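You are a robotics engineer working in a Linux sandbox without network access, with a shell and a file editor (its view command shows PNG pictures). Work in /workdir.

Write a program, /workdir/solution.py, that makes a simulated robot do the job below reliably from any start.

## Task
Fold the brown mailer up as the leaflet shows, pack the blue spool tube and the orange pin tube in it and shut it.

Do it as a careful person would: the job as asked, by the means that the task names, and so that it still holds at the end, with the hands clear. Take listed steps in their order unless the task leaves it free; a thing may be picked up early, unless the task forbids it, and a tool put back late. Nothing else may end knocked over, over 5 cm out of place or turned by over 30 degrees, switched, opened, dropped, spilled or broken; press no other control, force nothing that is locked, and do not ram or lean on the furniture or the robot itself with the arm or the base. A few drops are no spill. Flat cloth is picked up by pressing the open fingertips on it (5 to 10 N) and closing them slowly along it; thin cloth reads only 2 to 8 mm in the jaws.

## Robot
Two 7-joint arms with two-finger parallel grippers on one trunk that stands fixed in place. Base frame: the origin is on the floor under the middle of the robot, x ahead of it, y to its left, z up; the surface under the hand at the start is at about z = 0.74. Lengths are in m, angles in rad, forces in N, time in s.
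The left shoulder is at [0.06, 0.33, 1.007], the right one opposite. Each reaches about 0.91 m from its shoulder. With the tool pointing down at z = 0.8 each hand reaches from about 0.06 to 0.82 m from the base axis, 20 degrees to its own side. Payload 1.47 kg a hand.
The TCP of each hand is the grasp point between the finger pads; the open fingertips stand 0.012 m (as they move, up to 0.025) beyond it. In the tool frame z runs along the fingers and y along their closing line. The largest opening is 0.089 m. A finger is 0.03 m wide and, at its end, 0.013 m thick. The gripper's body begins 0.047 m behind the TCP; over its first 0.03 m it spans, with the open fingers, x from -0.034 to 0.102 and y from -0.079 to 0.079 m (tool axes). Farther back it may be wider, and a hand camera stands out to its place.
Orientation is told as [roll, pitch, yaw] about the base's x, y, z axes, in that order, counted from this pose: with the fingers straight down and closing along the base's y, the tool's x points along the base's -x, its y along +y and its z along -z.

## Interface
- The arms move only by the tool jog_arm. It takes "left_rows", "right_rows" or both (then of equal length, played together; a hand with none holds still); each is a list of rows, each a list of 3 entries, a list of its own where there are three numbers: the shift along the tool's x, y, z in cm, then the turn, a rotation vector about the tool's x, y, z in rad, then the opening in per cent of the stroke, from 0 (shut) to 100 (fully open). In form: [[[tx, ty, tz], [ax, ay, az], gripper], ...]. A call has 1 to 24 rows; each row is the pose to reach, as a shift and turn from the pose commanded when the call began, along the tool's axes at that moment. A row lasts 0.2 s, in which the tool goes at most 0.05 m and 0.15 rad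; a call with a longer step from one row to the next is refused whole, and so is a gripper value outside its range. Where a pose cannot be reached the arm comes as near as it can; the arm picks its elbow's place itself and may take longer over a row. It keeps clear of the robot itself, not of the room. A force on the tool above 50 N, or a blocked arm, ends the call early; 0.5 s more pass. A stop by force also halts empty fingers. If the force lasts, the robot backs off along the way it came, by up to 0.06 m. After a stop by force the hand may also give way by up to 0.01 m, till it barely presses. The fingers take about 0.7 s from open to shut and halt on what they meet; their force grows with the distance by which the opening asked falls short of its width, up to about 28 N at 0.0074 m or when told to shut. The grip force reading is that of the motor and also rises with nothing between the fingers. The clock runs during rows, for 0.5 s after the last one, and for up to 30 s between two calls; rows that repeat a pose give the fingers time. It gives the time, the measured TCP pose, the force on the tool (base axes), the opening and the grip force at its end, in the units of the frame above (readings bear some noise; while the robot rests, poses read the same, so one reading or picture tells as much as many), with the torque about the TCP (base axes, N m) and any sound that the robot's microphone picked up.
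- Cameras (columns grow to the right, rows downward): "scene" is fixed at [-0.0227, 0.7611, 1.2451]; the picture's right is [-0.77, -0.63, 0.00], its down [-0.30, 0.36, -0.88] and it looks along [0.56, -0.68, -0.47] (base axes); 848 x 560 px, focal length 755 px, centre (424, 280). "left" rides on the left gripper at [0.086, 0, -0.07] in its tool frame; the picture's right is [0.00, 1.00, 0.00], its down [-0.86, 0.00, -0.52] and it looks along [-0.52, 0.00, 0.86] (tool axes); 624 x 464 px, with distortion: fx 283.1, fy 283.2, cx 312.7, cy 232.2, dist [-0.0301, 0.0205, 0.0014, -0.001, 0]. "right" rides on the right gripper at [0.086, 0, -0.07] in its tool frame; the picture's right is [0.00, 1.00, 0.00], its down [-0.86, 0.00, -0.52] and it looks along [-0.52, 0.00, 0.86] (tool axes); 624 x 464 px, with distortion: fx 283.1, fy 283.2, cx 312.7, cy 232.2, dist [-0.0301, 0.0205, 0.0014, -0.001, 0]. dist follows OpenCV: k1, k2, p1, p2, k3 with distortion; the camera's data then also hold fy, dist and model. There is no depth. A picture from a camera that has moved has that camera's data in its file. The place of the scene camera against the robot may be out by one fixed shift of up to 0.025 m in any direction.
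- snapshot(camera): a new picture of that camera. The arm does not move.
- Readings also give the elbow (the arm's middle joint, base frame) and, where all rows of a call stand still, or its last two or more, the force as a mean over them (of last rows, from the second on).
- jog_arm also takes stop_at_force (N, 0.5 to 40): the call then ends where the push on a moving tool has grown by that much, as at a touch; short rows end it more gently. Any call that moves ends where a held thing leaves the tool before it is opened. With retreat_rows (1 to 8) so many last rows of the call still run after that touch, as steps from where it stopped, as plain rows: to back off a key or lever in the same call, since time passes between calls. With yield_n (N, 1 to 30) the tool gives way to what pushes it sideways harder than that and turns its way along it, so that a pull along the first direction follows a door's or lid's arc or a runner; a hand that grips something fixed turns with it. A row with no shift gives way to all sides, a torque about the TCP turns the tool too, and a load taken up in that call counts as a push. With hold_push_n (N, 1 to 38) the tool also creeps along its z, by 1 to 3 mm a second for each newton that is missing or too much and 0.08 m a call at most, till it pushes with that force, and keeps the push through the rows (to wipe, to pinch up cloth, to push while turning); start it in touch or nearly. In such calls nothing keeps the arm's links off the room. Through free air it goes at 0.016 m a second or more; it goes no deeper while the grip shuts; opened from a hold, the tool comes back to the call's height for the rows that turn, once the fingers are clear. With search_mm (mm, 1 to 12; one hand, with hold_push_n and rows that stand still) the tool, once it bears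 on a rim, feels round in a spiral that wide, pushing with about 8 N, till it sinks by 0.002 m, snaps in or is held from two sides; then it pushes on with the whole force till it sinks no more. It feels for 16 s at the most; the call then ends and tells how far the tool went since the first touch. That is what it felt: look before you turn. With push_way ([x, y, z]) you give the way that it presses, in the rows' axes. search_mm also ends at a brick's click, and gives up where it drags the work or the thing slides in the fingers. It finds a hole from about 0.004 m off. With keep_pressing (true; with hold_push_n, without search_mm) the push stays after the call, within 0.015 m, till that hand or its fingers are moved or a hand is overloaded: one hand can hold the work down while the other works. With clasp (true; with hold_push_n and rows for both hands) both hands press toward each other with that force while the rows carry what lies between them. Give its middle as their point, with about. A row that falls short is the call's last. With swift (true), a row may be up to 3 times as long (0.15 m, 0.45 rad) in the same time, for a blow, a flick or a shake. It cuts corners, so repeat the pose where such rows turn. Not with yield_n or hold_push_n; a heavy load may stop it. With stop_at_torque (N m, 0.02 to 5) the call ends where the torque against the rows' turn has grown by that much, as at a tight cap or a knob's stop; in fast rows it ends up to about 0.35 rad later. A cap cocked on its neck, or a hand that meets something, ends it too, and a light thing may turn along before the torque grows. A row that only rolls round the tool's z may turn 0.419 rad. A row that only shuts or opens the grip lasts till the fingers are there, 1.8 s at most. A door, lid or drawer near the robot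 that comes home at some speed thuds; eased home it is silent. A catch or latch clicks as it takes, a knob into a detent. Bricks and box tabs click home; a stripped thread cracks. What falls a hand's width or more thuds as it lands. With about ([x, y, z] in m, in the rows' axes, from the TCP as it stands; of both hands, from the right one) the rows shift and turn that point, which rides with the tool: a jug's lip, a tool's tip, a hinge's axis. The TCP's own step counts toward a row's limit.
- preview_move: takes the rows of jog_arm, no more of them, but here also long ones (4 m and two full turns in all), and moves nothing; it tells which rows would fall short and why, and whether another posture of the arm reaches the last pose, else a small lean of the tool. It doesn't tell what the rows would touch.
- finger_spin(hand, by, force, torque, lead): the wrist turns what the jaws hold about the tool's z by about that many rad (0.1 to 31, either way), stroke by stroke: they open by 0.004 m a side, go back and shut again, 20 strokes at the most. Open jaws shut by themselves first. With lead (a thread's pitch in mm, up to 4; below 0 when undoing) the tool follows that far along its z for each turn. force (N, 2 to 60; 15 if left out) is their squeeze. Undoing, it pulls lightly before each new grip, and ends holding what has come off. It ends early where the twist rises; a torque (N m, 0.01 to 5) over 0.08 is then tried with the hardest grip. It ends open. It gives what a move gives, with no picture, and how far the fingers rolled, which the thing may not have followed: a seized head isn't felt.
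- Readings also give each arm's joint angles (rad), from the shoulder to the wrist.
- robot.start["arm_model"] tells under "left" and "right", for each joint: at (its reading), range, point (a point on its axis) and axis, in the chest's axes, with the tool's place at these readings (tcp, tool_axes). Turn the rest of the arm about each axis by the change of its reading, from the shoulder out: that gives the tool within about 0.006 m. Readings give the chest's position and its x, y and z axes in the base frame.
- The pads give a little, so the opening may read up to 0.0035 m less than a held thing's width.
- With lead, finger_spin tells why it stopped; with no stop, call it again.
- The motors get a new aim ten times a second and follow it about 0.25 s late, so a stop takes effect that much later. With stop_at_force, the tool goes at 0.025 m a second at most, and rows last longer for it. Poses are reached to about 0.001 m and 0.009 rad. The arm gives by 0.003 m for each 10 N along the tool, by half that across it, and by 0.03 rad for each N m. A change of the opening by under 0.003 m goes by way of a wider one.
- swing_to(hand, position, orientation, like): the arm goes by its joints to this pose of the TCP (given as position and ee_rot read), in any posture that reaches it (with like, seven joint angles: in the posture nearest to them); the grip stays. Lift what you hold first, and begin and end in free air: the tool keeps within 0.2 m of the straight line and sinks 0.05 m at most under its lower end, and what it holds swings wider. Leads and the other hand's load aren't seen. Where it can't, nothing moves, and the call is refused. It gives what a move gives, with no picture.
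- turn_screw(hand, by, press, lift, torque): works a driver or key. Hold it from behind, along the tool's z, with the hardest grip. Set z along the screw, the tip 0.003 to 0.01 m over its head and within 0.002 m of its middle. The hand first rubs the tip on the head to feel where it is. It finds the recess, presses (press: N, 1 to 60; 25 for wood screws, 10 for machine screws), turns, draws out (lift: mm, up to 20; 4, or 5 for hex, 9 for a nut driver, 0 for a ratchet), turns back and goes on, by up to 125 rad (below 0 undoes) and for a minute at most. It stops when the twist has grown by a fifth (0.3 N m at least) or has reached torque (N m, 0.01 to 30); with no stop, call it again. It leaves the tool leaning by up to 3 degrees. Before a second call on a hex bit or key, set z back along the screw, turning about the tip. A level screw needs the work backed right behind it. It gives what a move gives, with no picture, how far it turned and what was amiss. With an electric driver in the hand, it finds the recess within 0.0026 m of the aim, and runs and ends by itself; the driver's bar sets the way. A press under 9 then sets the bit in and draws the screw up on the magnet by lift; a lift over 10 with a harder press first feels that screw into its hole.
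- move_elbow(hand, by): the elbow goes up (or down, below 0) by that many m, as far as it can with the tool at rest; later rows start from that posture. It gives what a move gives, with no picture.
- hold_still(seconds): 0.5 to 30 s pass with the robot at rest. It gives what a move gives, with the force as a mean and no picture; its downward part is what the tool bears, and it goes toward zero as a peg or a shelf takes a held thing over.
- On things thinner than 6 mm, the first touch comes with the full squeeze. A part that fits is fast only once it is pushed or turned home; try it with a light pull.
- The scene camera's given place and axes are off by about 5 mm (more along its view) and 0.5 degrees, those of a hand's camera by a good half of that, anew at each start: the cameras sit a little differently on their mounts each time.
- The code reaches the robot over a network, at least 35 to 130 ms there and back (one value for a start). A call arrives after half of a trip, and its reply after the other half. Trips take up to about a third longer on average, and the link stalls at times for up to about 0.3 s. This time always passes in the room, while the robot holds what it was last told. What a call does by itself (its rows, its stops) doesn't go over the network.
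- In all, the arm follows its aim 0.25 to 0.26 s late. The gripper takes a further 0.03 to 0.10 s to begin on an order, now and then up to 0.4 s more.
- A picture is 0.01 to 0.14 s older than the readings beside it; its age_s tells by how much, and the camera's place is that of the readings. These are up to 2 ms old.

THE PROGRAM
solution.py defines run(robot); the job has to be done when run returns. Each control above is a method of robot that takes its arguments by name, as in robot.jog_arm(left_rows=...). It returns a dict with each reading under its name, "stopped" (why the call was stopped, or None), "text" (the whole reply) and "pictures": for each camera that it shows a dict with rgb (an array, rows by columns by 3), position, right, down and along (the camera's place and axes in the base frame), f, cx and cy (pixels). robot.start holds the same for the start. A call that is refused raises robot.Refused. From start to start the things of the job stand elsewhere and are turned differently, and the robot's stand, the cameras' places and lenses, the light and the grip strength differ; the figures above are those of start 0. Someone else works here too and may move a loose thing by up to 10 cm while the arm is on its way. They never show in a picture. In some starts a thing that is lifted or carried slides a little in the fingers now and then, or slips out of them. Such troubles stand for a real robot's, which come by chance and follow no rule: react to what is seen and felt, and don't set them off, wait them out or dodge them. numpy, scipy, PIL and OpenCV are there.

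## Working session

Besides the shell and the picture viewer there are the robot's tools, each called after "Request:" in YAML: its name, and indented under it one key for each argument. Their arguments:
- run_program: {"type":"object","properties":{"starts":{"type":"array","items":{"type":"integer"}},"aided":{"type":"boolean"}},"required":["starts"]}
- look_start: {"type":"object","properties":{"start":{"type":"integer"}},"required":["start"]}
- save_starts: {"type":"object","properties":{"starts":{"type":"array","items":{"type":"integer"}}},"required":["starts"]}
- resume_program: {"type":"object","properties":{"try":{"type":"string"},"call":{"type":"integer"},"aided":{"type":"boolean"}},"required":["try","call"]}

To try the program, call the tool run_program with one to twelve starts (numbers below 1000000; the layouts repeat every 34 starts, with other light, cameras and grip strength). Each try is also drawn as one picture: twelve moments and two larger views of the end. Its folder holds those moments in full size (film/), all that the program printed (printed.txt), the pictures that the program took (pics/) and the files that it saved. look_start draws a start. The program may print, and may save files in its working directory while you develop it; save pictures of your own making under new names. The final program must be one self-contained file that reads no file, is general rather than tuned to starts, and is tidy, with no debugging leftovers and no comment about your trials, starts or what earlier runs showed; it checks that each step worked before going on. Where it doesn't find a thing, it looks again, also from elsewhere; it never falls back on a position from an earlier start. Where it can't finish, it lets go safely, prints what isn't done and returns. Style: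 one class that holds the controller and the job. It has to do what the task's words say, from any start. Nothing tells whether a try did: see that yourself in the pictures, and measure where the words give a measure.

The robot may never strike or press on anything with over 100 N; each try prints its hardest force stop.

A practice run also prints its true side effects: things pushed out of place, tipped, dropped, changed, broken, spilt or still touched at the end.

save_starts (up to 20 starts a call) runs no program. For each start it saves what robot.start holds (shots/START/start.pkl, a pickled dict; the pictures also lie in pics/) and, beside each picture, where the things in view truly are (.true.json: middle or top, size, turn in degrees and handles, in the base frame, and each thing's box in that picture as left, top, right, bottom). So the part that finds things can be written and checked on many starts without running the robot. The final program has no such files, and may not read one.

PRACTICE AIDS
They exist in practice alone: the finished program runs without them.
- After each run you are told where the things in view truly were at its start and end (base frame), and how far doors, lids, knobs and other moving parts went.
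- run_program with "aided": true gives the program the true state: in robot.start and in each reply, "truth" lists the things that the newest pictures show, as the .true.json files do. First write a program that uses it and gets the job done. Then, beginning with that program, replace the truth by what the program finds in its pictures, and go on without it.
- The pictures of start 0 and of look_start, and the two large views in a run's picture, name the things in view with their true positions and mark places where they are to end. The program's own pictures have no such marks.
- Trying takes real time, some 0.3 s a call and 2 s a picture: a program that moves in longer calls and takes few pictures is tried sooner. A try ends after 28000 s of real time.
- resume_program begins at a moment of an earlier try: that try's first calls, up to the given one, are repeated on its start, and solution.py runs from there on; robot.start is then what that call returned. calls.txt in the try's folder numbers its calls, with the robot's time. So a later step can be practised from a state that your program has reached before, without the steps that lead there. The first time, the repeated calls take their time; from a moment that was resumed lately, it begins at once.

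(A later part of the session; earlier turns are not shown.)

```bash
cd /workdir; cat src/c_pics* src/c2_ctl* src/d_vis*
```

```text
# Pictures

def project(view, points):
    """Pixels and depths of room points."""
    local = (points - view.eye) @ view.axes
    depth = np.maximum(local[..., 2], 5)
    return local[..., :2] / depth[..., None] * view.focal + view.centre, depth


def shadow(view, shape):
    """The outline in a view of the part of a convex shape that lies before the camera, or None."""
    depth = (shape - view.eye) @ view.axes[:, 2] - 12
    front, behind = shape[depth > 0], shape[depth <= 0]
    if not len(front):
        return None
    share = depth[depth > 0, None] / (depth[depth > 0, None] - depth[depth <= 0])
    cuts = front[:, None] + share[..., None] * (behind - front[:, None])
    return cv2.convexHull(project(view, np.r_[front, cuts.reshape(-1, 3)])[0].astype(np.int32))


def sample(image, pixels):
    """Values of an image at pixels; zero outside it."""
    flat = pixels.reshape(-1, 2).astype(np.float32)
    rows = np.resize(flat, (len(flat) // 1000 + 1, 1000, 2))
    return cv2.remap(image, rows, None, cv2.INTER_LINEAR).ravel()[:len(flat)].reshape(pixels.shape[:-1])


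def ramp(values, low, high):
    return np.clip((values - low) / (high - low), 0, 1)


def tints(rgb):
    """Log ratios of red to green and green to blue, which shade does not change, and brightness."""
    light = np.log(cv2.GaussianBlur(rgb.astype(np.float32), (0, 0), 0.6) + 1)
    return light[..., 0] - light[..., 1], light[..., 1] - light[..., 2], light.mean(2)


def card_tint(rgb):
    """The card's tints in a picture, from the pair of peaks that card and table make."""
    red, yellow, _ = tints(rgb)
    counts = np.histogram2d(red.ravel(), yellow.ravel(), 100, ((-0.4, 0.6), (-0.2, 0.8)))[0]
    counts = cv2.GaussianBlur(counts, (0, 0), 1.2)
    pairs = counts[42:72, 34:70] * counts[13:43, 14:50]
    i, j = np.unravel_index(pairs.argmax(), pairs.shape)
    return 0.025 + i / 100, 0.145 + j / 100


def match_edges(view, frames, reach):
    """Look for the model's edges in a view, within reach of where the frames put them.

    An edge with nothing of the mailer behind it shows as the end of the card's colour. In front
    of other card it shows as a dark line where its cut faces the camera, and else as a change
    of shade. Gives the edges that can be seen, the picture's normal to each, how far along it
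    the match lies and how good that is.
    """
    panel = MODEL.edge_panel
    points = on_panels(frames, panel, MODEL.edge)
    axes = frames[1][panel]
    way = np.einsum("nij,nj->ni", axes[:, :, :2], MODEL.edge_way)
    outward = np.cross(way, axes[:, :, 2])
    pixels, depth = project(view, points)
    ray = (points - view.eye) / np.linalg.norm(points - view.eye, axis=1)[:, None]
    across = np.cross(way, ray)
    sideways = np.linalg.norm(across, axis=1)
    across *= (np.sign((across * outward).sum(1) + 1e-9) / (sideways + 1e-9))[:, None]
    rim = points + across * HALF * abs((across * axes[:, :, 2]).sum(1))[:, None]
    grain = depth / view.focal[0]
    behind = [depth * (first_card(frames, view.eye, rim + across * beyond) - 1)
              for beyond in (0.8, 1.5 + 2.5 * grain[:, None])]
    outline = np.isinf(np.minimum(*behind))
    facing = -(outward * ray).sum(1) > 0.35
    clear = first_card(frames, view.eye, points + 0.6 * outward) > 1
    cut = facing & clear & np.isfinite(behind[1]) & (MODEL.edge[:, 1] > 1) & (grain < 0.9)
    shaded = ~outline & ~cut & (np.minimum(*behind) > 6)
    points = np.where(cut[:, None], points, rim)
    pixels = project(view, points)[0]
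    tangent = project(view, points + way)[0] - pixels
    normal = tangent[:, ::-1] * (1, -1) / (np.linalg.norm(tangent, axis=1)[:, None] + 1e-9)
    normal *= np.sign(((project(view, points + across)[0] - pixels) * normal).sum(1))[:, None]
    keep = (outline | cut | shaded) & (sideways > 0.25) & (depth > 40) & (sample(view.free, pixels) > 0.99)
    points, pixels, normal, tangent, grain, outline, shaded, panel = (
        a[keep] for a in (points, pixels, normal, tangent, grain, outline, shaded, panel))

    pitch = np.maximum(reach / grain / 10, 0.5)
    steps = np.arange(-16, 17)
    line = pixels[:, None] + normal[:, None] * (pitch[:, None] * steps)[..., None]
    band = line + tangent[:, None] * vec(-2, -1, 0, 1, 2)[:, None, None, None]
    card, light, dark = (sample(image, band).mean(0) for image in (view.card, view.light, view.dark))
    free = sample(view.free, line) > 0.99
    step, shade = (sum(w * (np.roll(a, i, 1) - np.roll(a, -i, 1)) for i, w in enumerate((0.3, 0.3, 0.25, 0.15), 1))
                   for a in (card, light))
    ridge = (np.roll(dark, 1, 1) + 2 * dark + np.roll(dark, -1, 1)) / 4
    response = np.select([outline[:, None], shaded[:, None]], [step, abs(shade) / (abs(shade) + 0.2)], ridge)
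    response *= np.roll(free, 4, 1) & np.roll(free, -4, 1)
    best = (response * (1 - (steps / 20) ** 2))[:, 6:27].argmax(1) + 6
    around = np.take_along_axis(response, best[:, None] + np.arange(-2, 3), 1)
    quality = around[:, 2]
    peak = np.maximum(around - 0.5 * quality[:, None], 0) + 1e-6
    offset = (steps[best] + peak @ np.arange(-2, 3) / peak.sum(1)) * pitch
    return SimpleNamespace(points=points, panel=panel, normal=normal, offset=offset, quality=quality,
                           grain=grain, outline=outline, shaded=shaded, pixels=pixels)


def edge_slopes(view, frames, match):
    """How far each matched edge moves in the picture with the mailer's state and the cameras' mounts."""
    local = (match.points - view.eye) @ view.axes
    pull = match.normal * view.focal / local[:, 2:]
    pull = np.c_[pull, -(pull * local[:, :2]).sum(1) / local[:, 2]]
    force = pull @ view.axes.T
    hinges = np.r_[[UP], frames[1][1:, :, 0]]
    torque = (np.cross(match.points[:, None] - frames[0], force[:, None]) * hinges).sum(2)
    mounts = np.zeros((len(pull), *MOUNT_SLACK.shape))
    mounts[:, CAMERAS.index(view.camera)] = np.c_[-pull, np.radians(np.cross(pull, local))]
    return np.c_[force[:, :2], np.radians(torque) * MODEL.carries[match.panel],
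                 mounts.reshape(len(pull), MOUNT_SLACK.size)]


def tube_corners(tube, place):
    """The corners of a tube that lies at X, Y, bearing of its axis and height of its underside."""
    box = corners(vec(-0.5, 0.5) * tube.length, vec(-0.5, 0.5) * TUBE_WIDTH, (0, TUBE_WIDTH))
    return box @ turn_z(place[2]).T + place[[0, 1, 3]]


def tube_blobs(view, tube):
    """Patches of a tube's colour in a view: their size against its own, place and outline."""
    mask = (tube.hue * (view.red + view.yellow) > tube.least) & (view.light > 3) & (view.free > 0)
    mask = cv2.morphologyEx(mask.astype(np.uint8), cv2.MORPH_CLOSE, np.ones((5, 5), np.uint8))
    blobs = []
    for contour in cv2.findContours(mask, cv2.RETR_EXTERNAL, cv2.CHAIN_APPROX_SIMPLE)[0]:
        hull = cv2.convexHull(contour)[:, 0].astype(np.float32)
        ray = view.axes @ np.r_[(vec(*cv2.minAreaRect(hull)[0]) - view.centre) / view.focal, 1]
        depth = (TUBE_WIDTH / 2 - view.eye[2]) / min(ray[2], -1e-3)
        size = cv2.contourArea(hull) * (depth / view.focal[0]) ** 2 / (tube.length * TUBE_WIDTH)
        if 0.15 < size < 3.5 and cv2.contourArea(hull) > 60:
            blobs.append(SimpleNamespace(view=view, hull=hull, size=size, place=(view.eye + depth * ray)[:2]))
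    return blobs


def fit_tube(tube, blobs, height):
    """The place of a tube from how far its patches extend in each direction, and the misfit."""
    angles = np.arange(0, 360, 15)
    ways = np.c_[cos(angles), sin(angles)]
    seen = []
    for blob in blobs:
        extents = blob.hull @ ways.T
        whole = sample(blob.view.free, blob.hull[extents.argmax(0)] + 4 * ways) > 0.99
        seen.append((blob.view, extents.max(0), whole))

    def misfit(place):
        errors = []
        for view, extents, whole in seen:
            pixels, depth = project(view, tube_corners(tube, np.r_[place, height]))
            grain = depth.mean() / view.focal[0]
            error = (pixels @ ways.T).max(0) - 0.5 - 1 / grain - extents
            errors.append(np.where(whole, error, np.minimum(error, 0)) / (1 + 0.5 / grain))
        return np.concatenate(errors)

    middle = np.mean([blob.place for blob in blobs], 0)
    best = min((least_squares(misfit, np.r_[middle, yaw], loss="soft_l1", max_nfev=25) for yaw in range(0, 180, 45)),
               key=lambda result: result.cost)
    return np.r_[best.x, height], np.median(abs(best.fun))


# The table, as maps over GRID

def footprint(*outlines):
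    cells = np.zeros(GRID.shape[:2], np.uint8)
    for outline in outlines:
        points = np.round((outline[:, :2] - GRID[0, 0, :2]) / CELL).astype(np.int32)
        cv2.fillConvexPoly(cells, cv2.convexHull(points), 1)
    return cells


def mailer_footprint(state):
    origins, axes = panel_frames(state)
    return footprint(*(origin + np.array(panel[3]) @ frame[:, :2].T
                       for origin, frame, panel in zip(origins, axes, MODEL.panels.values())))


def grown(cells, x, y):
    return cv2.dilate(cells, np.ones((2 * round(y / CELL) + 1, 2 * round(x / CELL) + 1), np.uint8))


def cells_showing(views, red, yellow):
    """The cells in which a view shows these tints, counted from the card's."""
    cells = np.zeros(GRID.shape[:2], np.uint8)
    for view in views:
        colour = (abs(view.red - red) < 0.06) & (abs(view.yellow - yellow) < 0.08)
        colour = cv2.medianBlur(colour.astype(np.uint8), 5) * view.free
        cells |= sample(colour, project(view, GRID)[0]) > 0.5
    return cv2.morphologyEx(cells, cv2.MORPH_OPEN, np.ones((5, 5), np.uint8))


class MailerJob:
    """The controller and the job.

    Steps are written for the mailer's left side, with the left hand working and the right hand
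    helping. With side set to "right" they are mirrored and the hands change roles.
    """

    def __init__(self, robot):
        self.robot = robot
        self.reading = robot.start
        self.aimed = {}
        for hand, sign in zip(HANDS, (1, -1)):
            way = bearing(to_room(self.reading[hand + "_position"])[:2] - shoulder(hand))
            self.aimed[hand] = pose(UP, spin=way + sign * np.degrees(self.reading[hand + "_joint angles"][6]))
            self.aimed[hand] = self.measured(hand)
        self.tint = {}
        self.mounts = np.zeros(MOUNT_SLACK.shape)
        self.mounts_known = np.diag(MOUNT_SLACK.ravel() ** -2)
        self.state = np.zeros(len(MODEL.names) + 2)
        self.side = "left"
        self.holder = None
        self.outlook = pose((-165, 0, 140), (-20, 0), 0)
        self.tubes = {}
        self.edge = self.sides = self.clear = self.home = self.stand = None

    # Moving

    @property
    def worker(self):
        return self.side

    @property
    def helper(self):
        return "right" if self.side == "left" else "left"

    def panel(self, name):
        return MODEL.names.index(name if name in MODEL.names else f"{self.side} {name}")

    def fold(self, name):
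        return self.state[self.panel(name) + 2]

    def in_room(self, p):
        return carried(p if self.side == "left" else mirrored(p), self.state[:2], self.state[2])

    def in_mailer(self, p):
        p = carried(moved(p, -self.state[0], -self.state[1]), (0, 0), -self.state[2])
        return p if self.side == "left" else mirrored(p)

    def gap(self, hand):
        return min(OPEN, 1000 * self.reading[hand + "_finger_gap"])

    def force(self, hand):
        return TO_ROOM @ self.reading[hand + "_wrist_force"]

    def measured(self, hand):
        axes = TO_ROOM @ Rotation.from_euler("xyz", self.reading[hand + "_ee_rot"]).as_matrix() @ TOOL_DOWN
        tip = to_room(self.reading[hand + "_position"]) + axes[:, 2] * tip_length(self.gap(hand))
        return pose_from_axes(tip, axes, self.gap(hand), self.aimed[hand][5])

    def resume(self):
        """After a stop the hands are aimed at where they stand."""
        for hand in HANDS:
            self.aimed[hand] = opened(self.measured(hand), self.aimed[hand][6])

    def jog(self, ways, speed=40, turn_rate=7.5, hold=0, **options):
        """Take hands together through their lists of room poses, by speed mm and turn_rate degrees a row.

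        Card that slides off between open fingers stops the robot as a lost load does; then the move
        goes on. A grip that matters is checked by its width afterwards.
        """
        rows = {hand: [self.aimed[hand]] for hand in ways}
        for index in range(max(map(len, ways.values()))):
            legs = {hand: (rows[hand][-1], way[min(index, len(way) - 1)]) for hand, way in ways.items()}
            count = 1 + int(max(max(np.linalg.norm(tcp(b)[0] - tcp(a)[0]) / speed, np.linalg.norm((b - a)[:3]) / speed,
                                    np.linalg.norm((b - a)[3:6]) / turn_rate, abs(b[6] - a[6]) / 25)
                                for a, b in legs.values()))
            for hand, (a, b) in legs.items():
                rows[hand] += list(np.linspace(a, b, count + 1)[1:])
        rows = {hand: way[1:] + way[-1:] * hold for hand, way in rows.items()}
        for first in range(0, max(map(len, rows.values())), 24):
            orders = {}
            for hand, way in rows.items():
                place, axes = tcp(self.aimed[hand])
                orders[hand + "_rows"] = [[(axes.T @ (tcp(p)[0] - place) / 10).tolist(),
                                           Rotation.from_matrix(axes.T @ tcp(p)[1]).as_rotvec().tolist(),
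                                           float(np.clip(100 * p[6] / OPEN, 0, 100))] for p in way[first:first + 24]]
            self.reading = self.robot.jog_arm(**orders, **options)
            self.aimed.update({hand: way[first:first + 24][-1] for hand, way in rows.items()})
            slip = re.search(r"row (\d+).*left the tool", self.reading["stopped"] or "")
            if slip:
                rest = {hand: rows.get(hand, [])[first + int(slip[1]):] or [self.aimed[hand]] for hand in HANDS}
                self.resume()
                return self.jog(rest, speed, turn_rate, **options)
            if self.reading["stopped"] or "out of reach" in self.reading["text"]:
                self.resume()
                raise Setback(self.reading["stopped"] or "out of reach")

    def swing(self, hand, p):
        """Take a hand through free air to a room pose, with its elbow upright."""
        p = opened(p, self.aimed[hand][6])
        if abs(p - self.aimed[hand]).max() < 1.5:
            return
        place, axes = tcp(p)
        try:
            self.reading = self.robot.swing_to(
                hand=hand, position=(TO_ROOM.T @ place / 1000 + TABLE).tolist(), like=posture(hand, p)[0].tolist(),
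                orientation=Rotation.from_matrix(TO_ROOM.T @ axes @ TOOL_DOWN).as_euler("xyz").tolist())
        except self.robot.Refused:
            self.jog({hand: [p]})
            return
        self.aimed[hand] = p
        if self.reading["stopped"]:
            self.resume()
            raise Setback(self.reading["stopped"])

    def move(self, work=None, assist=None, **options):
        """Jog the working and the helping hand through a pose, or a list of poses, in the mailer's frame."""
        self.jog({hand: [self.in_room(p) for p in np.atleast_2d(way)]
                  for hand, way in ((self.worker, work), (self.helper, assist)) if way is not None}, **options)

    def reach(self, work=None, assist=None):
        """Swing the hands to poses in the mailer's frame."""
        for hand, p in ((self.worker, work), (self.helper, assist)):
            if p is not None:
                self.swing(hand, self.in_room(p))

    def pose_of(self, hand):
        return self.in_mailer(self.aimed[hand])

    def wait(self, seconds):
        self.reading = self.robot.hold_still(seconds=seconds)

    def bear_down(self, hand, push):
        """Press down with a hand that is about in touch, and ease off what it pushes sideways."""
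        for _ in range(4):
            excess = self.force(hand) - push * UP
            if np.linalg.norm(excess) < 2.5:
                return
            self.jog({hand: [moved(self.aimed[hand], *0.55 * excess)]}, speed=6, hold=3)
        if self.force(hand)[2] < 0.6 * push:
            raise Setback("the hand does not bear on the card")

    def back_off(self, *hands):
        """Draw hands back along their fingers and then up, clear of everything."""
        for hand in hands:
            for _ in range(3):
                p = self.aimed[hand]
                loose = opened(p, min(OPEN, self.gap(hand) + 10)) if self.gap(hand) > 2 else p
                back = moved(loose, *(-np.clip(130 - p[2], 30, 70) * tcp(p)[1][:, 2]))
                try:
                    self.jog({hand: [loose, loose, back]}, speed=12)
                    self.jog({hand: [raised(back, max(0, 150 - back[2]))]})
                    break
                except Setback:
                    continue

    def achieve(self, what, done, step, check, tries=3):
        """Do a step and check on it until it is done."""
        for _ in range(tries):
            if done():
                return
            try:
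                if self.holder == self.helper and not self.pinching():
                    self.release_front()
                    self.hold_front()
                step()
            except Setback:
                self.back_off(*(hand for hand in HANDS if hand != self.holder))
            check()
        if not done():
            raise Unfinished(what)

    def crease(self, name, step, rest, enough, *hands):
        """Do a step until a panel, which it should leave at rest degrees, stays at enough or more."""
        guesses = [{name: angle} for angle in (rest, *range(0, 125, 20))]
        self.achieve(f"the {name} panel does not stay folded", lambda: self.fold(name) >= enough, step,
                     lambda: self.look(*(hands or (self.worker,)), guesses=guesses))

    # Seeing

    def view(self, camera, picture=None):
        """A picture as maps of colours, with the pixels that the robot leaves free."""
        picture = picture or self.robot.snapshot(camera=camera)["pictures"][camera]
        focal, centre = vec(picture["f"], picture.get("fy", picture["f"])), vec(picture["cx"], picture["cy"])
        lens = np.array([[focal[0], 0, centre[0]], [0, focal[1], centre[1]], [0, 0, 1]])
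        rgb = cv2.undistort(np.ascontiguousarray(picture["rgb"]), lens, vec(*picture.get("dist", [0] * 5)))
        tint = self.tint.setdefault(camera, card_tint(rgb))
        red, yellow, light = tints(rgb)
        red, yellow = red - tint[0], yellow - tint[1]
        axes = TO_ROOM @ np.array([picture[key] for key in ("right", "down", "along")]).T
        view = SimpleNamespace(camera=camera, focal=focal, centre=centre, red=red, yellow=yellow, light=light,
                               mount=(to_room(picture["position"]), Rotation.from_matrix(axes).as_matrix()))
        self.aim(view)
        view.card = ramp(red, -0.24, -0.04) * ramp(red, 0.3, 0.18)
        view.dark = ramp(cv2.morphologyEx(light, cv2.MORPH_BLACKHAT, np.ones((11, 11))), 0.05, 0.5)
        hidden = np.ones(red.shape, np.uint8)
        hidden[3:-3, 3:-3] = 0
        for shape in self.robot_shapes():
            outline = shadow(view, shape)
            if outline is not None:
                cv2.fillConvexPoly(hidden, outline, 1)
        view.free = 1 - cv2.dilate(hidden, np.ones((7, 7), np.uint8)).astype(np.float32)
        return view

    def aim(self, view):
        """Place a view's camera where it was found to sit on its mount."""
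        eye, axes = view.mount
        error = self.mounts[CAMERAS.index(view.camera)]
        view.eye, view.axes = eye + axes @ error[:3], axes @ turn(error[3:])

    def robot_shapes(self):
        ball = np.array([p / np.linalg.norm(p) for p in corners(*[(-1, 0, 1)] * 3) if p.any()])
        shapes = []
        for hand in HANDS:
            shapes += hand_shapes(self.measured(hand))
            tip, tool, joints, _ = forward(hand, self.reading[hand + "_joint angles"])
            chain = [to_room(p) for p in (SHOULDERS[hand] - 0.3 * UP, *joints[1:5], joints[6], tip - 0.15 * tool[:, 2])]
            for a, b, radius in zip(chain, chain[1:], (85, 85, 80, 75, 70, 52)):
                shapes.append(np.r_[a + radius * ball, b + radius * ball])
        return shapes

    def fit(self, views, state, slack, calibrate=False):
        """Fit the mailer's state to the views; slack tells how far each part of it may be off.

        Gives the state, a score of the edges found against those missed, and the share of the
        outline that was found. With calibrate the cameras' mounts are fitted too.
        """
        size = len(state)
        start = np.r_[state, self.mounts.ravel()]
        known = block_diag(np.diag(slack ** -2.0), self.mounts_known + (0 if calibrate else 1e8) * np.eye(self.mounts.size))
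        values = start.copy()
        for reach in (16, 12, 8, 5, 3, 2, 2):
            frames = panel_frames(values[:size])
            matches = [match_edges(view, frames, reach) for view in views]
            rows = np.concatenate([edge_slopes(view, frames, match) for view, match in zip(views, matches)])
            offset, quality, grain, outline, shaded = (np.concatenate([getattr(match, key) for match in matches])
                                                       for key in ("offset", "quality", "grain", "outline", "shaded"))
            weight = np.where(shaded, 0.1, 0.2) * ramp(quality, 0.15, 0.5) / (0.5 + (0.6 / grain) ** 2)
            step = np.zeros(len(values))
            for _ in range(5):
                misfit = (offset - rows @ step) / (0.4 + 0.25 * reach / grain)
                weighted = rows.T * (weight / (1 + misfit ** 2) ** 2)
                normal = weighted @ rows + known
                step = np.linalg.solve(normal, weighted @ offset - known @ (values - start))
            values += step
            self.mounts = values[size:].reshape(self.mounts.shape).copy()
            for view in views:
                self.aim(view)
        if calibrate:
            self.mounts_known = np.linalg.inv(np.linalg.inv(normal)[size:, size:])
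        found = (quality > 0.25) & (abs(offset) < 1.2 + 1.2 / grain)
        return SimpleNamespace(state=values[:size], score=(found - 0.5 + 0.25 * (shaded & ~found)).sum(),
                               share=found[outline].sum() / (outline.sum() + 5))

    def search(self, views, state, spans, steps):
        """The state, shifted and turned within spans, whose panels best cover card in the views."""
        points = on_panels(panel_frames(np.r_[0, 0, 0, state[3:]]), MODEL.face_panel, MODEL.face)
        maps = [cv2.GaussianBlur((view.card - 0.6) * view.free, (0, 0), 2) for view in views]
        best = state[:3]
        for _ in range(2):
            xs, ys, yaws = (b + np.arange(-(a // s), a // s + 1) * s for b, a, s in zip(best, spans, steps))
            places = corners(xs, ys, (0,))
            scores = np.array([sum(sample(image, project(view, places[:, None] + points @ turn_z(yaw).T)[0]).sum(1)
                                   for view, image in zip(views, maps)) for yaw in yaws])
            i, j = np.unravel_index(scores.argmax(), scores.shape)
            best = np.r_[places[j, :2], yaws[i]]
            spans, steps = vec(*steps) * 1.4, vec(*steps) / 3
        return np.r_[best[:2], wrap(best[2]), state[3:]]

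    def track(self, views, guesses=({},), calibrate=False):
        """Update the mailer's state from views. The guesses say how its panels may have been folded."""
        last = self.state.copy()
        bent = abs(last[3:]) > 6
        bent[self.panel("lid") - 1] |= self.fold("back") > 60
        last[3:] *= bent
        for lost in (False, True):
            fits = []
            for guess in guesses:
                state, slack = last.copy(), np.r_[10, 10, 4, np.where(bent, 5, 1.5)]
                for name, angle in guess.items():
                    state[self.panel(name) + 2], slack[self.panel(name) + 2] = angle, 20
                if lost:
                    state = self.search(views, state, (130, 130, 40), (26, 26, 13))
                fits.append(self.fit(views, state, slack))
            top = max(fit.score for fit in fits)
            best = next(fit for fit in fits if fit.score > top - 2)
            if best.share > 0.6:
                self.state = (self.fit(views, best.state, slack, True) if calibrate else best).state
                return
        raise Setback("the mailer is not to be seen")

    def look(self, *hands, guesses=({},), calibrate=False):
        """Find the mailer with these hands' cameras, each from its own side, and from higher up if that fails."""
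        for height in (0, 70):
            for hand in hands:
                p = raised(self.outlook, height)
                self.swing(hand, carried(p if hand == "left" else mirrored(p), self.state[:2], self.state[2]))
            views = [self.view(camera) for camera in (*hands, "scene")]
            try:
                self.track(views, guesses, calibrate)
                return views
            except Setback as setback:
                trouble = str(setback)
        raise Unfinished(trouble)

    def tube_in(self, views, tube, height=0):
        """The place of a tube in the views, or None."""
        blobs = [blob for view in views for blob in tube_blobs(view, tube)
                 if self.sides[0] - 40 < blob.place[0] < self.sides[1] + 40 and self.edge - 60 < blob.place[1] < 1100]
        groups = [[b for b in blobs if np.linalg.norm(b.place - a.place) < 60] for a in blobs]
        if not groups:
            return None
        group = max(groups, key=lambda group: sum(min(blob.size, 1) for blob in group))
        largest = {blob.view.camera: blob for blob in sorted(group, key=lambda blob: blob.size)}
        place, misfit = fit_tube(tube, list(largest.values()), height)
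        return place if misfit < 3 else None
```

```bash
cd /workdir; cat src/e_lay*
```

```text
    # Finding the things and laying them out

    def survey(self):
        """Find the blank, calibrate the cameras on it from two sides, and map the table."""
        slack = np.r_[30, 30, 15, np.full(16, 0.3)]
        for ahead in (470, 560, 420):
            self.mounts, self.mounts_known = 0 * self.mounts, np.diag(MOUNT_SLACK.ravel() ** -2)
            self.bring({"left": pose((-200, ahead, 300), (0, 10), -90), "right": pose((200, ahead, 300), (0, 10), 270)})
            overview = [self.view(camera) for camera in CAMERAS]
            state = self.search(overview, np.r_[0, 580, 0, 0 * self.state[3:]], (420, 240, 180), (30, 30, 15))
            first = self.fit(overview, state, slack, True)
            x, y = np.clip(first.state[:2], (-120, 480), (120, 600))
            self.bring({"left": pose((x - 150, y, 220), spin=90), "right": pose((x + 150, y, 220), spin=90)})
            views = [self.view(camera) for camera in CAMERAS]
            second = self.fit(views, first.state, slack, True)
            if min(first.share, second.share) > 0.75:
                break
        else:
            raise Unfinished("no flat blank is to be seen")
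        self.state = second.state
        for view in overview:
            self.aim(view)
        self.map_table(overview + views, views[:2])

    def map_table(self, views, facing_robot):
        """Find the table's edge and ends, what of it is clear, and the place for folding."""
        xs, ys = GRID[0, :, 0], GRID[:, 0, 1]
        near = cells_showing(facing_robot, *TABLE_TINT)[:, abs(xs) < 450]
        self.edge = np.median(ys[near.argmax(0)[near.any(0)]]) - CELL / 2
        table = cells_showing(views, *TABLE_TINT)
        self.sides = xs[table[(ys > self.edge) & (ys < self.edge + 250)].mean(0) > 0.3][[0, -1]]
        self.clear = table | cells_showing(views, 0, 0) & grown(mailer_footprint(self.state), 10, 10)
        for tube in (BLUE, ORANGE):
            self.tubes[tube.name] = place = self.find_tube(tube, views)
            self.clear |= grown(footprint(tube_corners(tube, place)), 25, 25)
        self.clear = cv2.morphologyEx(self.clear, cv2.MORPH_CLOSE, np.ones((7, 7), np.uint8))
        self.clear[ys < self.edge] = 0
        blocked = (ys > self.edge + 280) & (self.clear[:, abs(xs + 40) < 75].mean(1) < 0.8)
        self.home = vec(-40, max(self.edge + 40, min(self.edge + 78, ys[blocked].min() - 275, 412)), 0)
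        self.stand = vec(-40, max(445, self.home[1]), 0)

    def wedged(self, place):
        """How deep the blank's far end lies under something that stands on the table."""
        under = mailer_footprint(np.r_[place, self.state[3:]]) & (1 - self.clear) & (GRID[..., 1] > place[1] + 190)
        depth = CELL * under.sum(0).max()
        return depth if depth > CELL and abs(place[2]) < 40 and place[1] > self.home[1] + 10 else 0

    def next_stroke(self, place):
        """Where one stroke takes the blank: first toward the table's edge, then round its middle."""
        def middle(p):
            return p[:2] + 55 * vec(-sin(p[2]), cos(p[2]))

        if self.wedged(place):
            return place + vec(sin(place[2]), -cos(place[2]), 0) * min(self.wedged(place) + 40, place[1] - self.home[1])
        shift, swivel = middle(self.home) - middle(place), np.clip(-place[2], -45, 45)
        if shift[1] < -25 and (abs(swivel) > 8 or abs(shift[0]) > 40):
            shift[0] = swivel = 0
        goal = np.r_[middle(place) + shift / max(1, np.linalg.norm(shift) / 130), place[2] + swivel]
        return np.r_[2 * goal[:2] - middle(goal), goal[2]]

    def needed_room(self):
        """The cells that the blank sweeps on its way home, and that the hands need round it there."""
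        cells = footprint(corners((-330, 330), (self.home[1] - self.stand[1] - 110, 135), (0,)) + self.stand)
        place = self.state[:3]
        for _ in range(7):
            goal = self.next_stroke(place)
            for between in np.linspace(place, goal, 8):
                cells |= mailer_footprint(np.r_[between, self.state[3:]])
            place = goal
        return cells

    def in_the_way(self, tube):
        place = self.tubes[tube.name]
        return (grown(footprint(tube_corners(tube, place)), 20, 20) & self.needed_room()).any()

    def parking_place(self, tube):
        """The nearest place where a tube, pointing ahead, is out of the way and easy to reach."""
        bad = grown(self.needed_room(), 50, tube.length / 2 + 35) | grown(1 - self.clear, 60, tube.length / 2 + 25)
        if tube.hand == "right":
            bad |= GRID[..., 0] > self.sides[1] - 105
        distance = np.linalg.norm(GRID[..., :2] - shoulder(tube.hand), axis=2)
        cost = np.linalg.norm(GRID[..., :2] - self.tubes[tube.name][:2], axis=2)
        cost[(bad > 0) | (distance > 670) | (distance < 340) | (GRID[..., 0] * shoulder(tube.hand)[0] < 0)] = np.inf
        if np.isinf(cost.min()):
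            raise Unfinished(f"there is no room to put the {tube.name} aside")
        return np.r_[GRID[np.unravel_index(cost.argmin(), cost.shape)][:2], 90, 0]

    def park(self, tube):
        """Move a tube that lies in the way, or too far off for an upright hand."""
        def done():
            return not self.in_the_way(tube) and np.linalg.norm(self.tubes[tube.name][:2] - shoulder(tube.hand)) < 690

        def step():
            goal = self.parking_place(tube)
            held = self.pick(tube, by_ends=False)
            pitch = np.degrees(np.arcsin(tcp(held)[1][2, 0]))
            down = pose((goal[0], goal[1], held[2] + 1), (0, -pitch), 90, held[6])
            self.swing(tube.hand, raised(down, 55))
            self.set_down(tube, [raised(down, 15)], down, 50)
            self.jog({tube.hand: [raised(self.aimed[tube.hand], 110)]})

        def check():
            self.tubes[tube.name] = self.find_tube(tube, [self.view(tube.hand)])

        self.achieve(f"the {tube.name} is in the way", done, step, check, 5)

    def rake(self):
        """Draw a wedged blank out, with a finger of each hand behind a side panel."""
        start, goal = self.state[:3].copy(), self.next_stroke(self.state[:3])
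        ways = {}
        for hand, x in zip(HANDS, (-180, 180)):
            spot = carried(pose((x, 75, 0)), start[:2], start[2])
            finger = touching((x, 46 + FINGER, 0), UP, (0, -max(10, np.linalg.norm(reaching_lean(hand, spot)))), 90)
            ways[hand] = [carried(moved(finger, y=14), start[:2], start[2]), carried(finger, goal[:2], goal[2])]
        self.bring({hand: raised(way[0], 110) for hand, way in ways.items()})
        self.jog({hand: [raised(way[0], 14)] for hand, way in ways.items()}, hold=1)
        self.jog(ways, speed=6, hold=1)
        self.jog({hand: [moved(way[1], 0, 4, 15), raised(way[1], 140)] for hand, way in ways.items()})
        self.state[:3] = goal

    def drag(self):
        """Slide the flat blank one stroke toward home, under a finger of each hand."""
        start = self.state[:3].copy()
        goal = self.next_stroke(start)
        goal += np.clip(0.2 * (goal - start), (-12, -12, -5), (12, 12, 5))
        spots = [(x * k, y) for x, y in ((120, 0), (180, 0), (50, 0), (55, -80), (108, -76), (55, 80), (108, 78),
                                         (45, 160), (100, 165)) for k in (-1, 1)]

        def ends(spot):
            return np.array([place[:2] + turn_z(place[2])[:2, :2] @ spot for place in (start, goal)])

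        def merit(pair):
            left, right = map(ends, pair)
            far = max(np.linalg.norm(way - shoulder(hand), axis=1).max() for hand, way in zip(HANDS, (left, right)))
            near = min(left[:, 1].min(), right[:, 1].min())
            return (min((right - left)[:, 0].min(), 235) - 4 * max(0, max(self.edge + 30, 380) - near)
                    - max(0, far - 660) - 0.1 * abs(ends(np.mean(pair, 0) - (0, 20)) - (start[:2], goal[:2])).max()
                    - 0.05 * np.linalg.norm(np.subtract(*pair)))

        ways = {}
        for hand, spot in zip(HANDS, max(((a, b) for a in spots for b in spots), key=merit)):
            lean = reaching_lean(hand, ends(spot)[0])
            way = [carried(pose((*spot, 3)), place[:2], place[2]) for place in np.linspace(start, goal, 5)]
            ways[hand] = [touching(p[:3], UP, lean, 90 + p[5] - (start[2] + goal[2]) / 2) for p in way]
        self.bring({hand: raised(way[0], 110) for hand, way in ways.items()})
        self.jog({hand: [raised(way[0], 12)] for hand, way in ways.items()}, hold=1)
        self.jog({hand: [raised(way[0], -6)] for hand, way in ways.items()}, speed=6, hold=1)
        self.jog({hand: [raised(p, -6) for p in way[1:]] for hand, way in ways.items()}, speed=12, turn_rate=3.5, hold=1)
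        self.jog({hand: [raised(way[-1], 15), raised(way[-1], 140)] for hand, way in ways.items()})
        self.state[:3] = start + 0.82 * (goal - start)

    def bring(self, poses):
        """Take both hands to room poses side by side, first the one that moves away from the other."""
        order = HANDS if poses["left"][0] < self.aimed["left"][0] else HANDS[::-1]
        for hand in order:
            self.swing(hand, poses[hand])

    def at_home(self, leeway=1):
        return (abs(self.state[:3] - self.home) < leeway * vec(10, 5, 2)).all()

    def lay_out(self):
        """Put the tubes aside and the blank square to the table's edge, with its front wall over it."""
        def step():
            for tube in (BLUE, ORANGE):
                self.park(tube)
            if self.wedged(self.state[:3]):
                self.rake()
            else:
                self.drag()

        def check():
            views = [self.view(camera) for camera in CAMERAS]
            try:
                self.track(views, calibrate=True)
            except Setback:
                self.survey()

        for tube in (BLUE, ORANGE):
            self.park(tube)
        self.achieve("the blank does not slide into place", self.at_home, step, check, 12)
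        self.look(*HANDS, calibrate=True)

    # Handling the tubes

    def find_tube(self, tube, views):
        """The place of a tube, from these views or else from further ones."""
        sign = np.sign(shoulder(tube.hand)[0])
        for x, y in ((300, 480), (150, 620), (350, 620), (50, 480), (None, None)):
            place = self.tube_in(views, tube)
            if place is not None:
                return place
            if x:
                self.jog({tube.hand: [raised(self.aimed[tube.hand], max(0, 260 - self.aimed[tube.hand][2]))]})
                self.swing(tube.hand, pose((sign * x, y, 290), (0, 0), 90 + 180 * sign))
                views = [self.view(camera) for camera in CAMERAS]
        raise Unfinished(f"the {tube.name} is not to be seen")

    def pick(self, tube, by_ends):
        """Take a tube from the table by its sides or its ends, and lift it. Gives the pose of the grip."""
        hand, width = tube.hand, tube.length if by_ends else TUBE_WIDTH
        easy = 53 if hand == "left" else 127

        def grip(gap):
            place = self.tubes[tube.name]
            lean = reaching_lean(hand, place)
            spin = easy + wrap(place[2] + 90 * by_ends - easy, 180)
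            axes = tool_axes(lean, spin)
            height = max(10, 6 + FINGER * abs(axes[2, 0]) + (gap / 2 + 7) * abs(axes[2, 1]))
            return pose(np.r_[place[:2], 13] + axes[:, 2] * (height - 13) / axes[2, 2], lean, spin, gap)

        def back(p, distance):
            return moved(p, *(-distance * tcp(p)[1][:, 2]))

        wide = OPEN if by_ends else 55
        for distance in (120, 55, 55, 55):
            before = self.tubes[tube.name]
            if distance > 100 or np.linalg.norm((back(grip(wide), distance) - self.aimed[hand])[:6]) > 90:
                self.swing(hand, back(grip(wide), 120))
            self.jog({hand: [back(grip(wide), distance)]}, hold=1)
            self.tubes[tube.name] = self.find_tube(tube, [self.view(hand)])
            if distance < 100 and np.linalg.norm(self.tubes[tube.name][:2] - before[:2]) < 6:
                break
        self.jog({hand: [back(grip(wide), 26)]}, hold=1)
        self.jog({hand: [grip(wide)]}, stop_at_force=8)
        self.jog({hand: [grip(width - 8)]}, speed=4, hold=4)
        if abs(self.gap(hand) - width) > 4:
            raise Setback("the grip missed")
        held = self.aimed[hand]
        self.jog({hand: [raised(held, 60)]}, speed=20)
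        return held

    def set_down(self, tube, way, down, gap):
        """Lower a held tube along a way of room poses until it is down, and open to gap."""
        hand = tube.hand
        self.jog({hand: way}, speed=20, hold=1)
        if self.gap(hand) < down[6] + 3:
            raise Setback("the tube slipped out")
        try:
            self.jog({hand: [down]}, stop_at_force=10)
        except Setback:
            if self.aimed[hand][2] > down[2] + 15:
                raise
        self.jog({hand: [opened(self.aimed[hand], gap)]}, hold=3)

    def in_box(self, tube):
        """The corners of a tube in the mailer's frame."""
        return (tube_corners(tube, self.tubes[tube.name]) - np.r_[self.state[:2], 0]) @ turn_z(self.state[2])

    def pack(self, tube):
        """Lay the blue tube along the box's middle, or the orange one before it."""
        hand = self.side = tube.hand

        def done():
            return (abs(self.in_box(tube).mean(0)[:2]) < (60, 45)).all()

        def step():
            gap = self.pick(tube, by_ends=tube is ORANGE)[6]
            self.jog({hand: [raised(self.aimed[hand], 50)]})
            self.track([self.view(self.helper), self.view("scene")])
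            if tube is BLUE:
                self.reach(pose((-220, -40, 120), (0, -10), 0))
                way = [pose((0, y, z), (0, -24), 0, gap) for y, z in ((-17, 105), (-7, 70), (6, 40), (11, 27))]
                wide = 33
            else:
                self.reach(pose((-220, -40, 120), (0, 0), -90))
                y = np.clip(self.in_box(BLUE)[:, 1].min() - 22, -29, -22)
                way = [pose((0, y - back, z), (0, -4), -90, gap) for back, z in ((6, 100), (3, 70), (0, 28), (0, 14))]
                wide = OPEN
            way = [self.in_room(p) for p in way]
            self.set_down(tube, way[:-1], way[-1], wide)
            self.jog({hand: [opened(p, wide) for p in way[1::-1]]}, speed=20)
            self.move(pose((-190, -40, 150), (0, 0), self.pose_of(hand)[5], wide))

        def check():
            self.look(*HANDS)
            self.move(pose((-100, -10, 130), (-10, -5), 0))
            views = [self.view(hand)]
            self.move(pose((-165, 0, 140), (-20, 0), 0))
            inside = self.tube_in(views, tube, 2 * HALF)
            self.tubes[tube.name] = self.find_tube(tube, views) if inside is None else inside

        self.achieve(f"the {tube.name} is not in the box", done, step, check, 5)
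```

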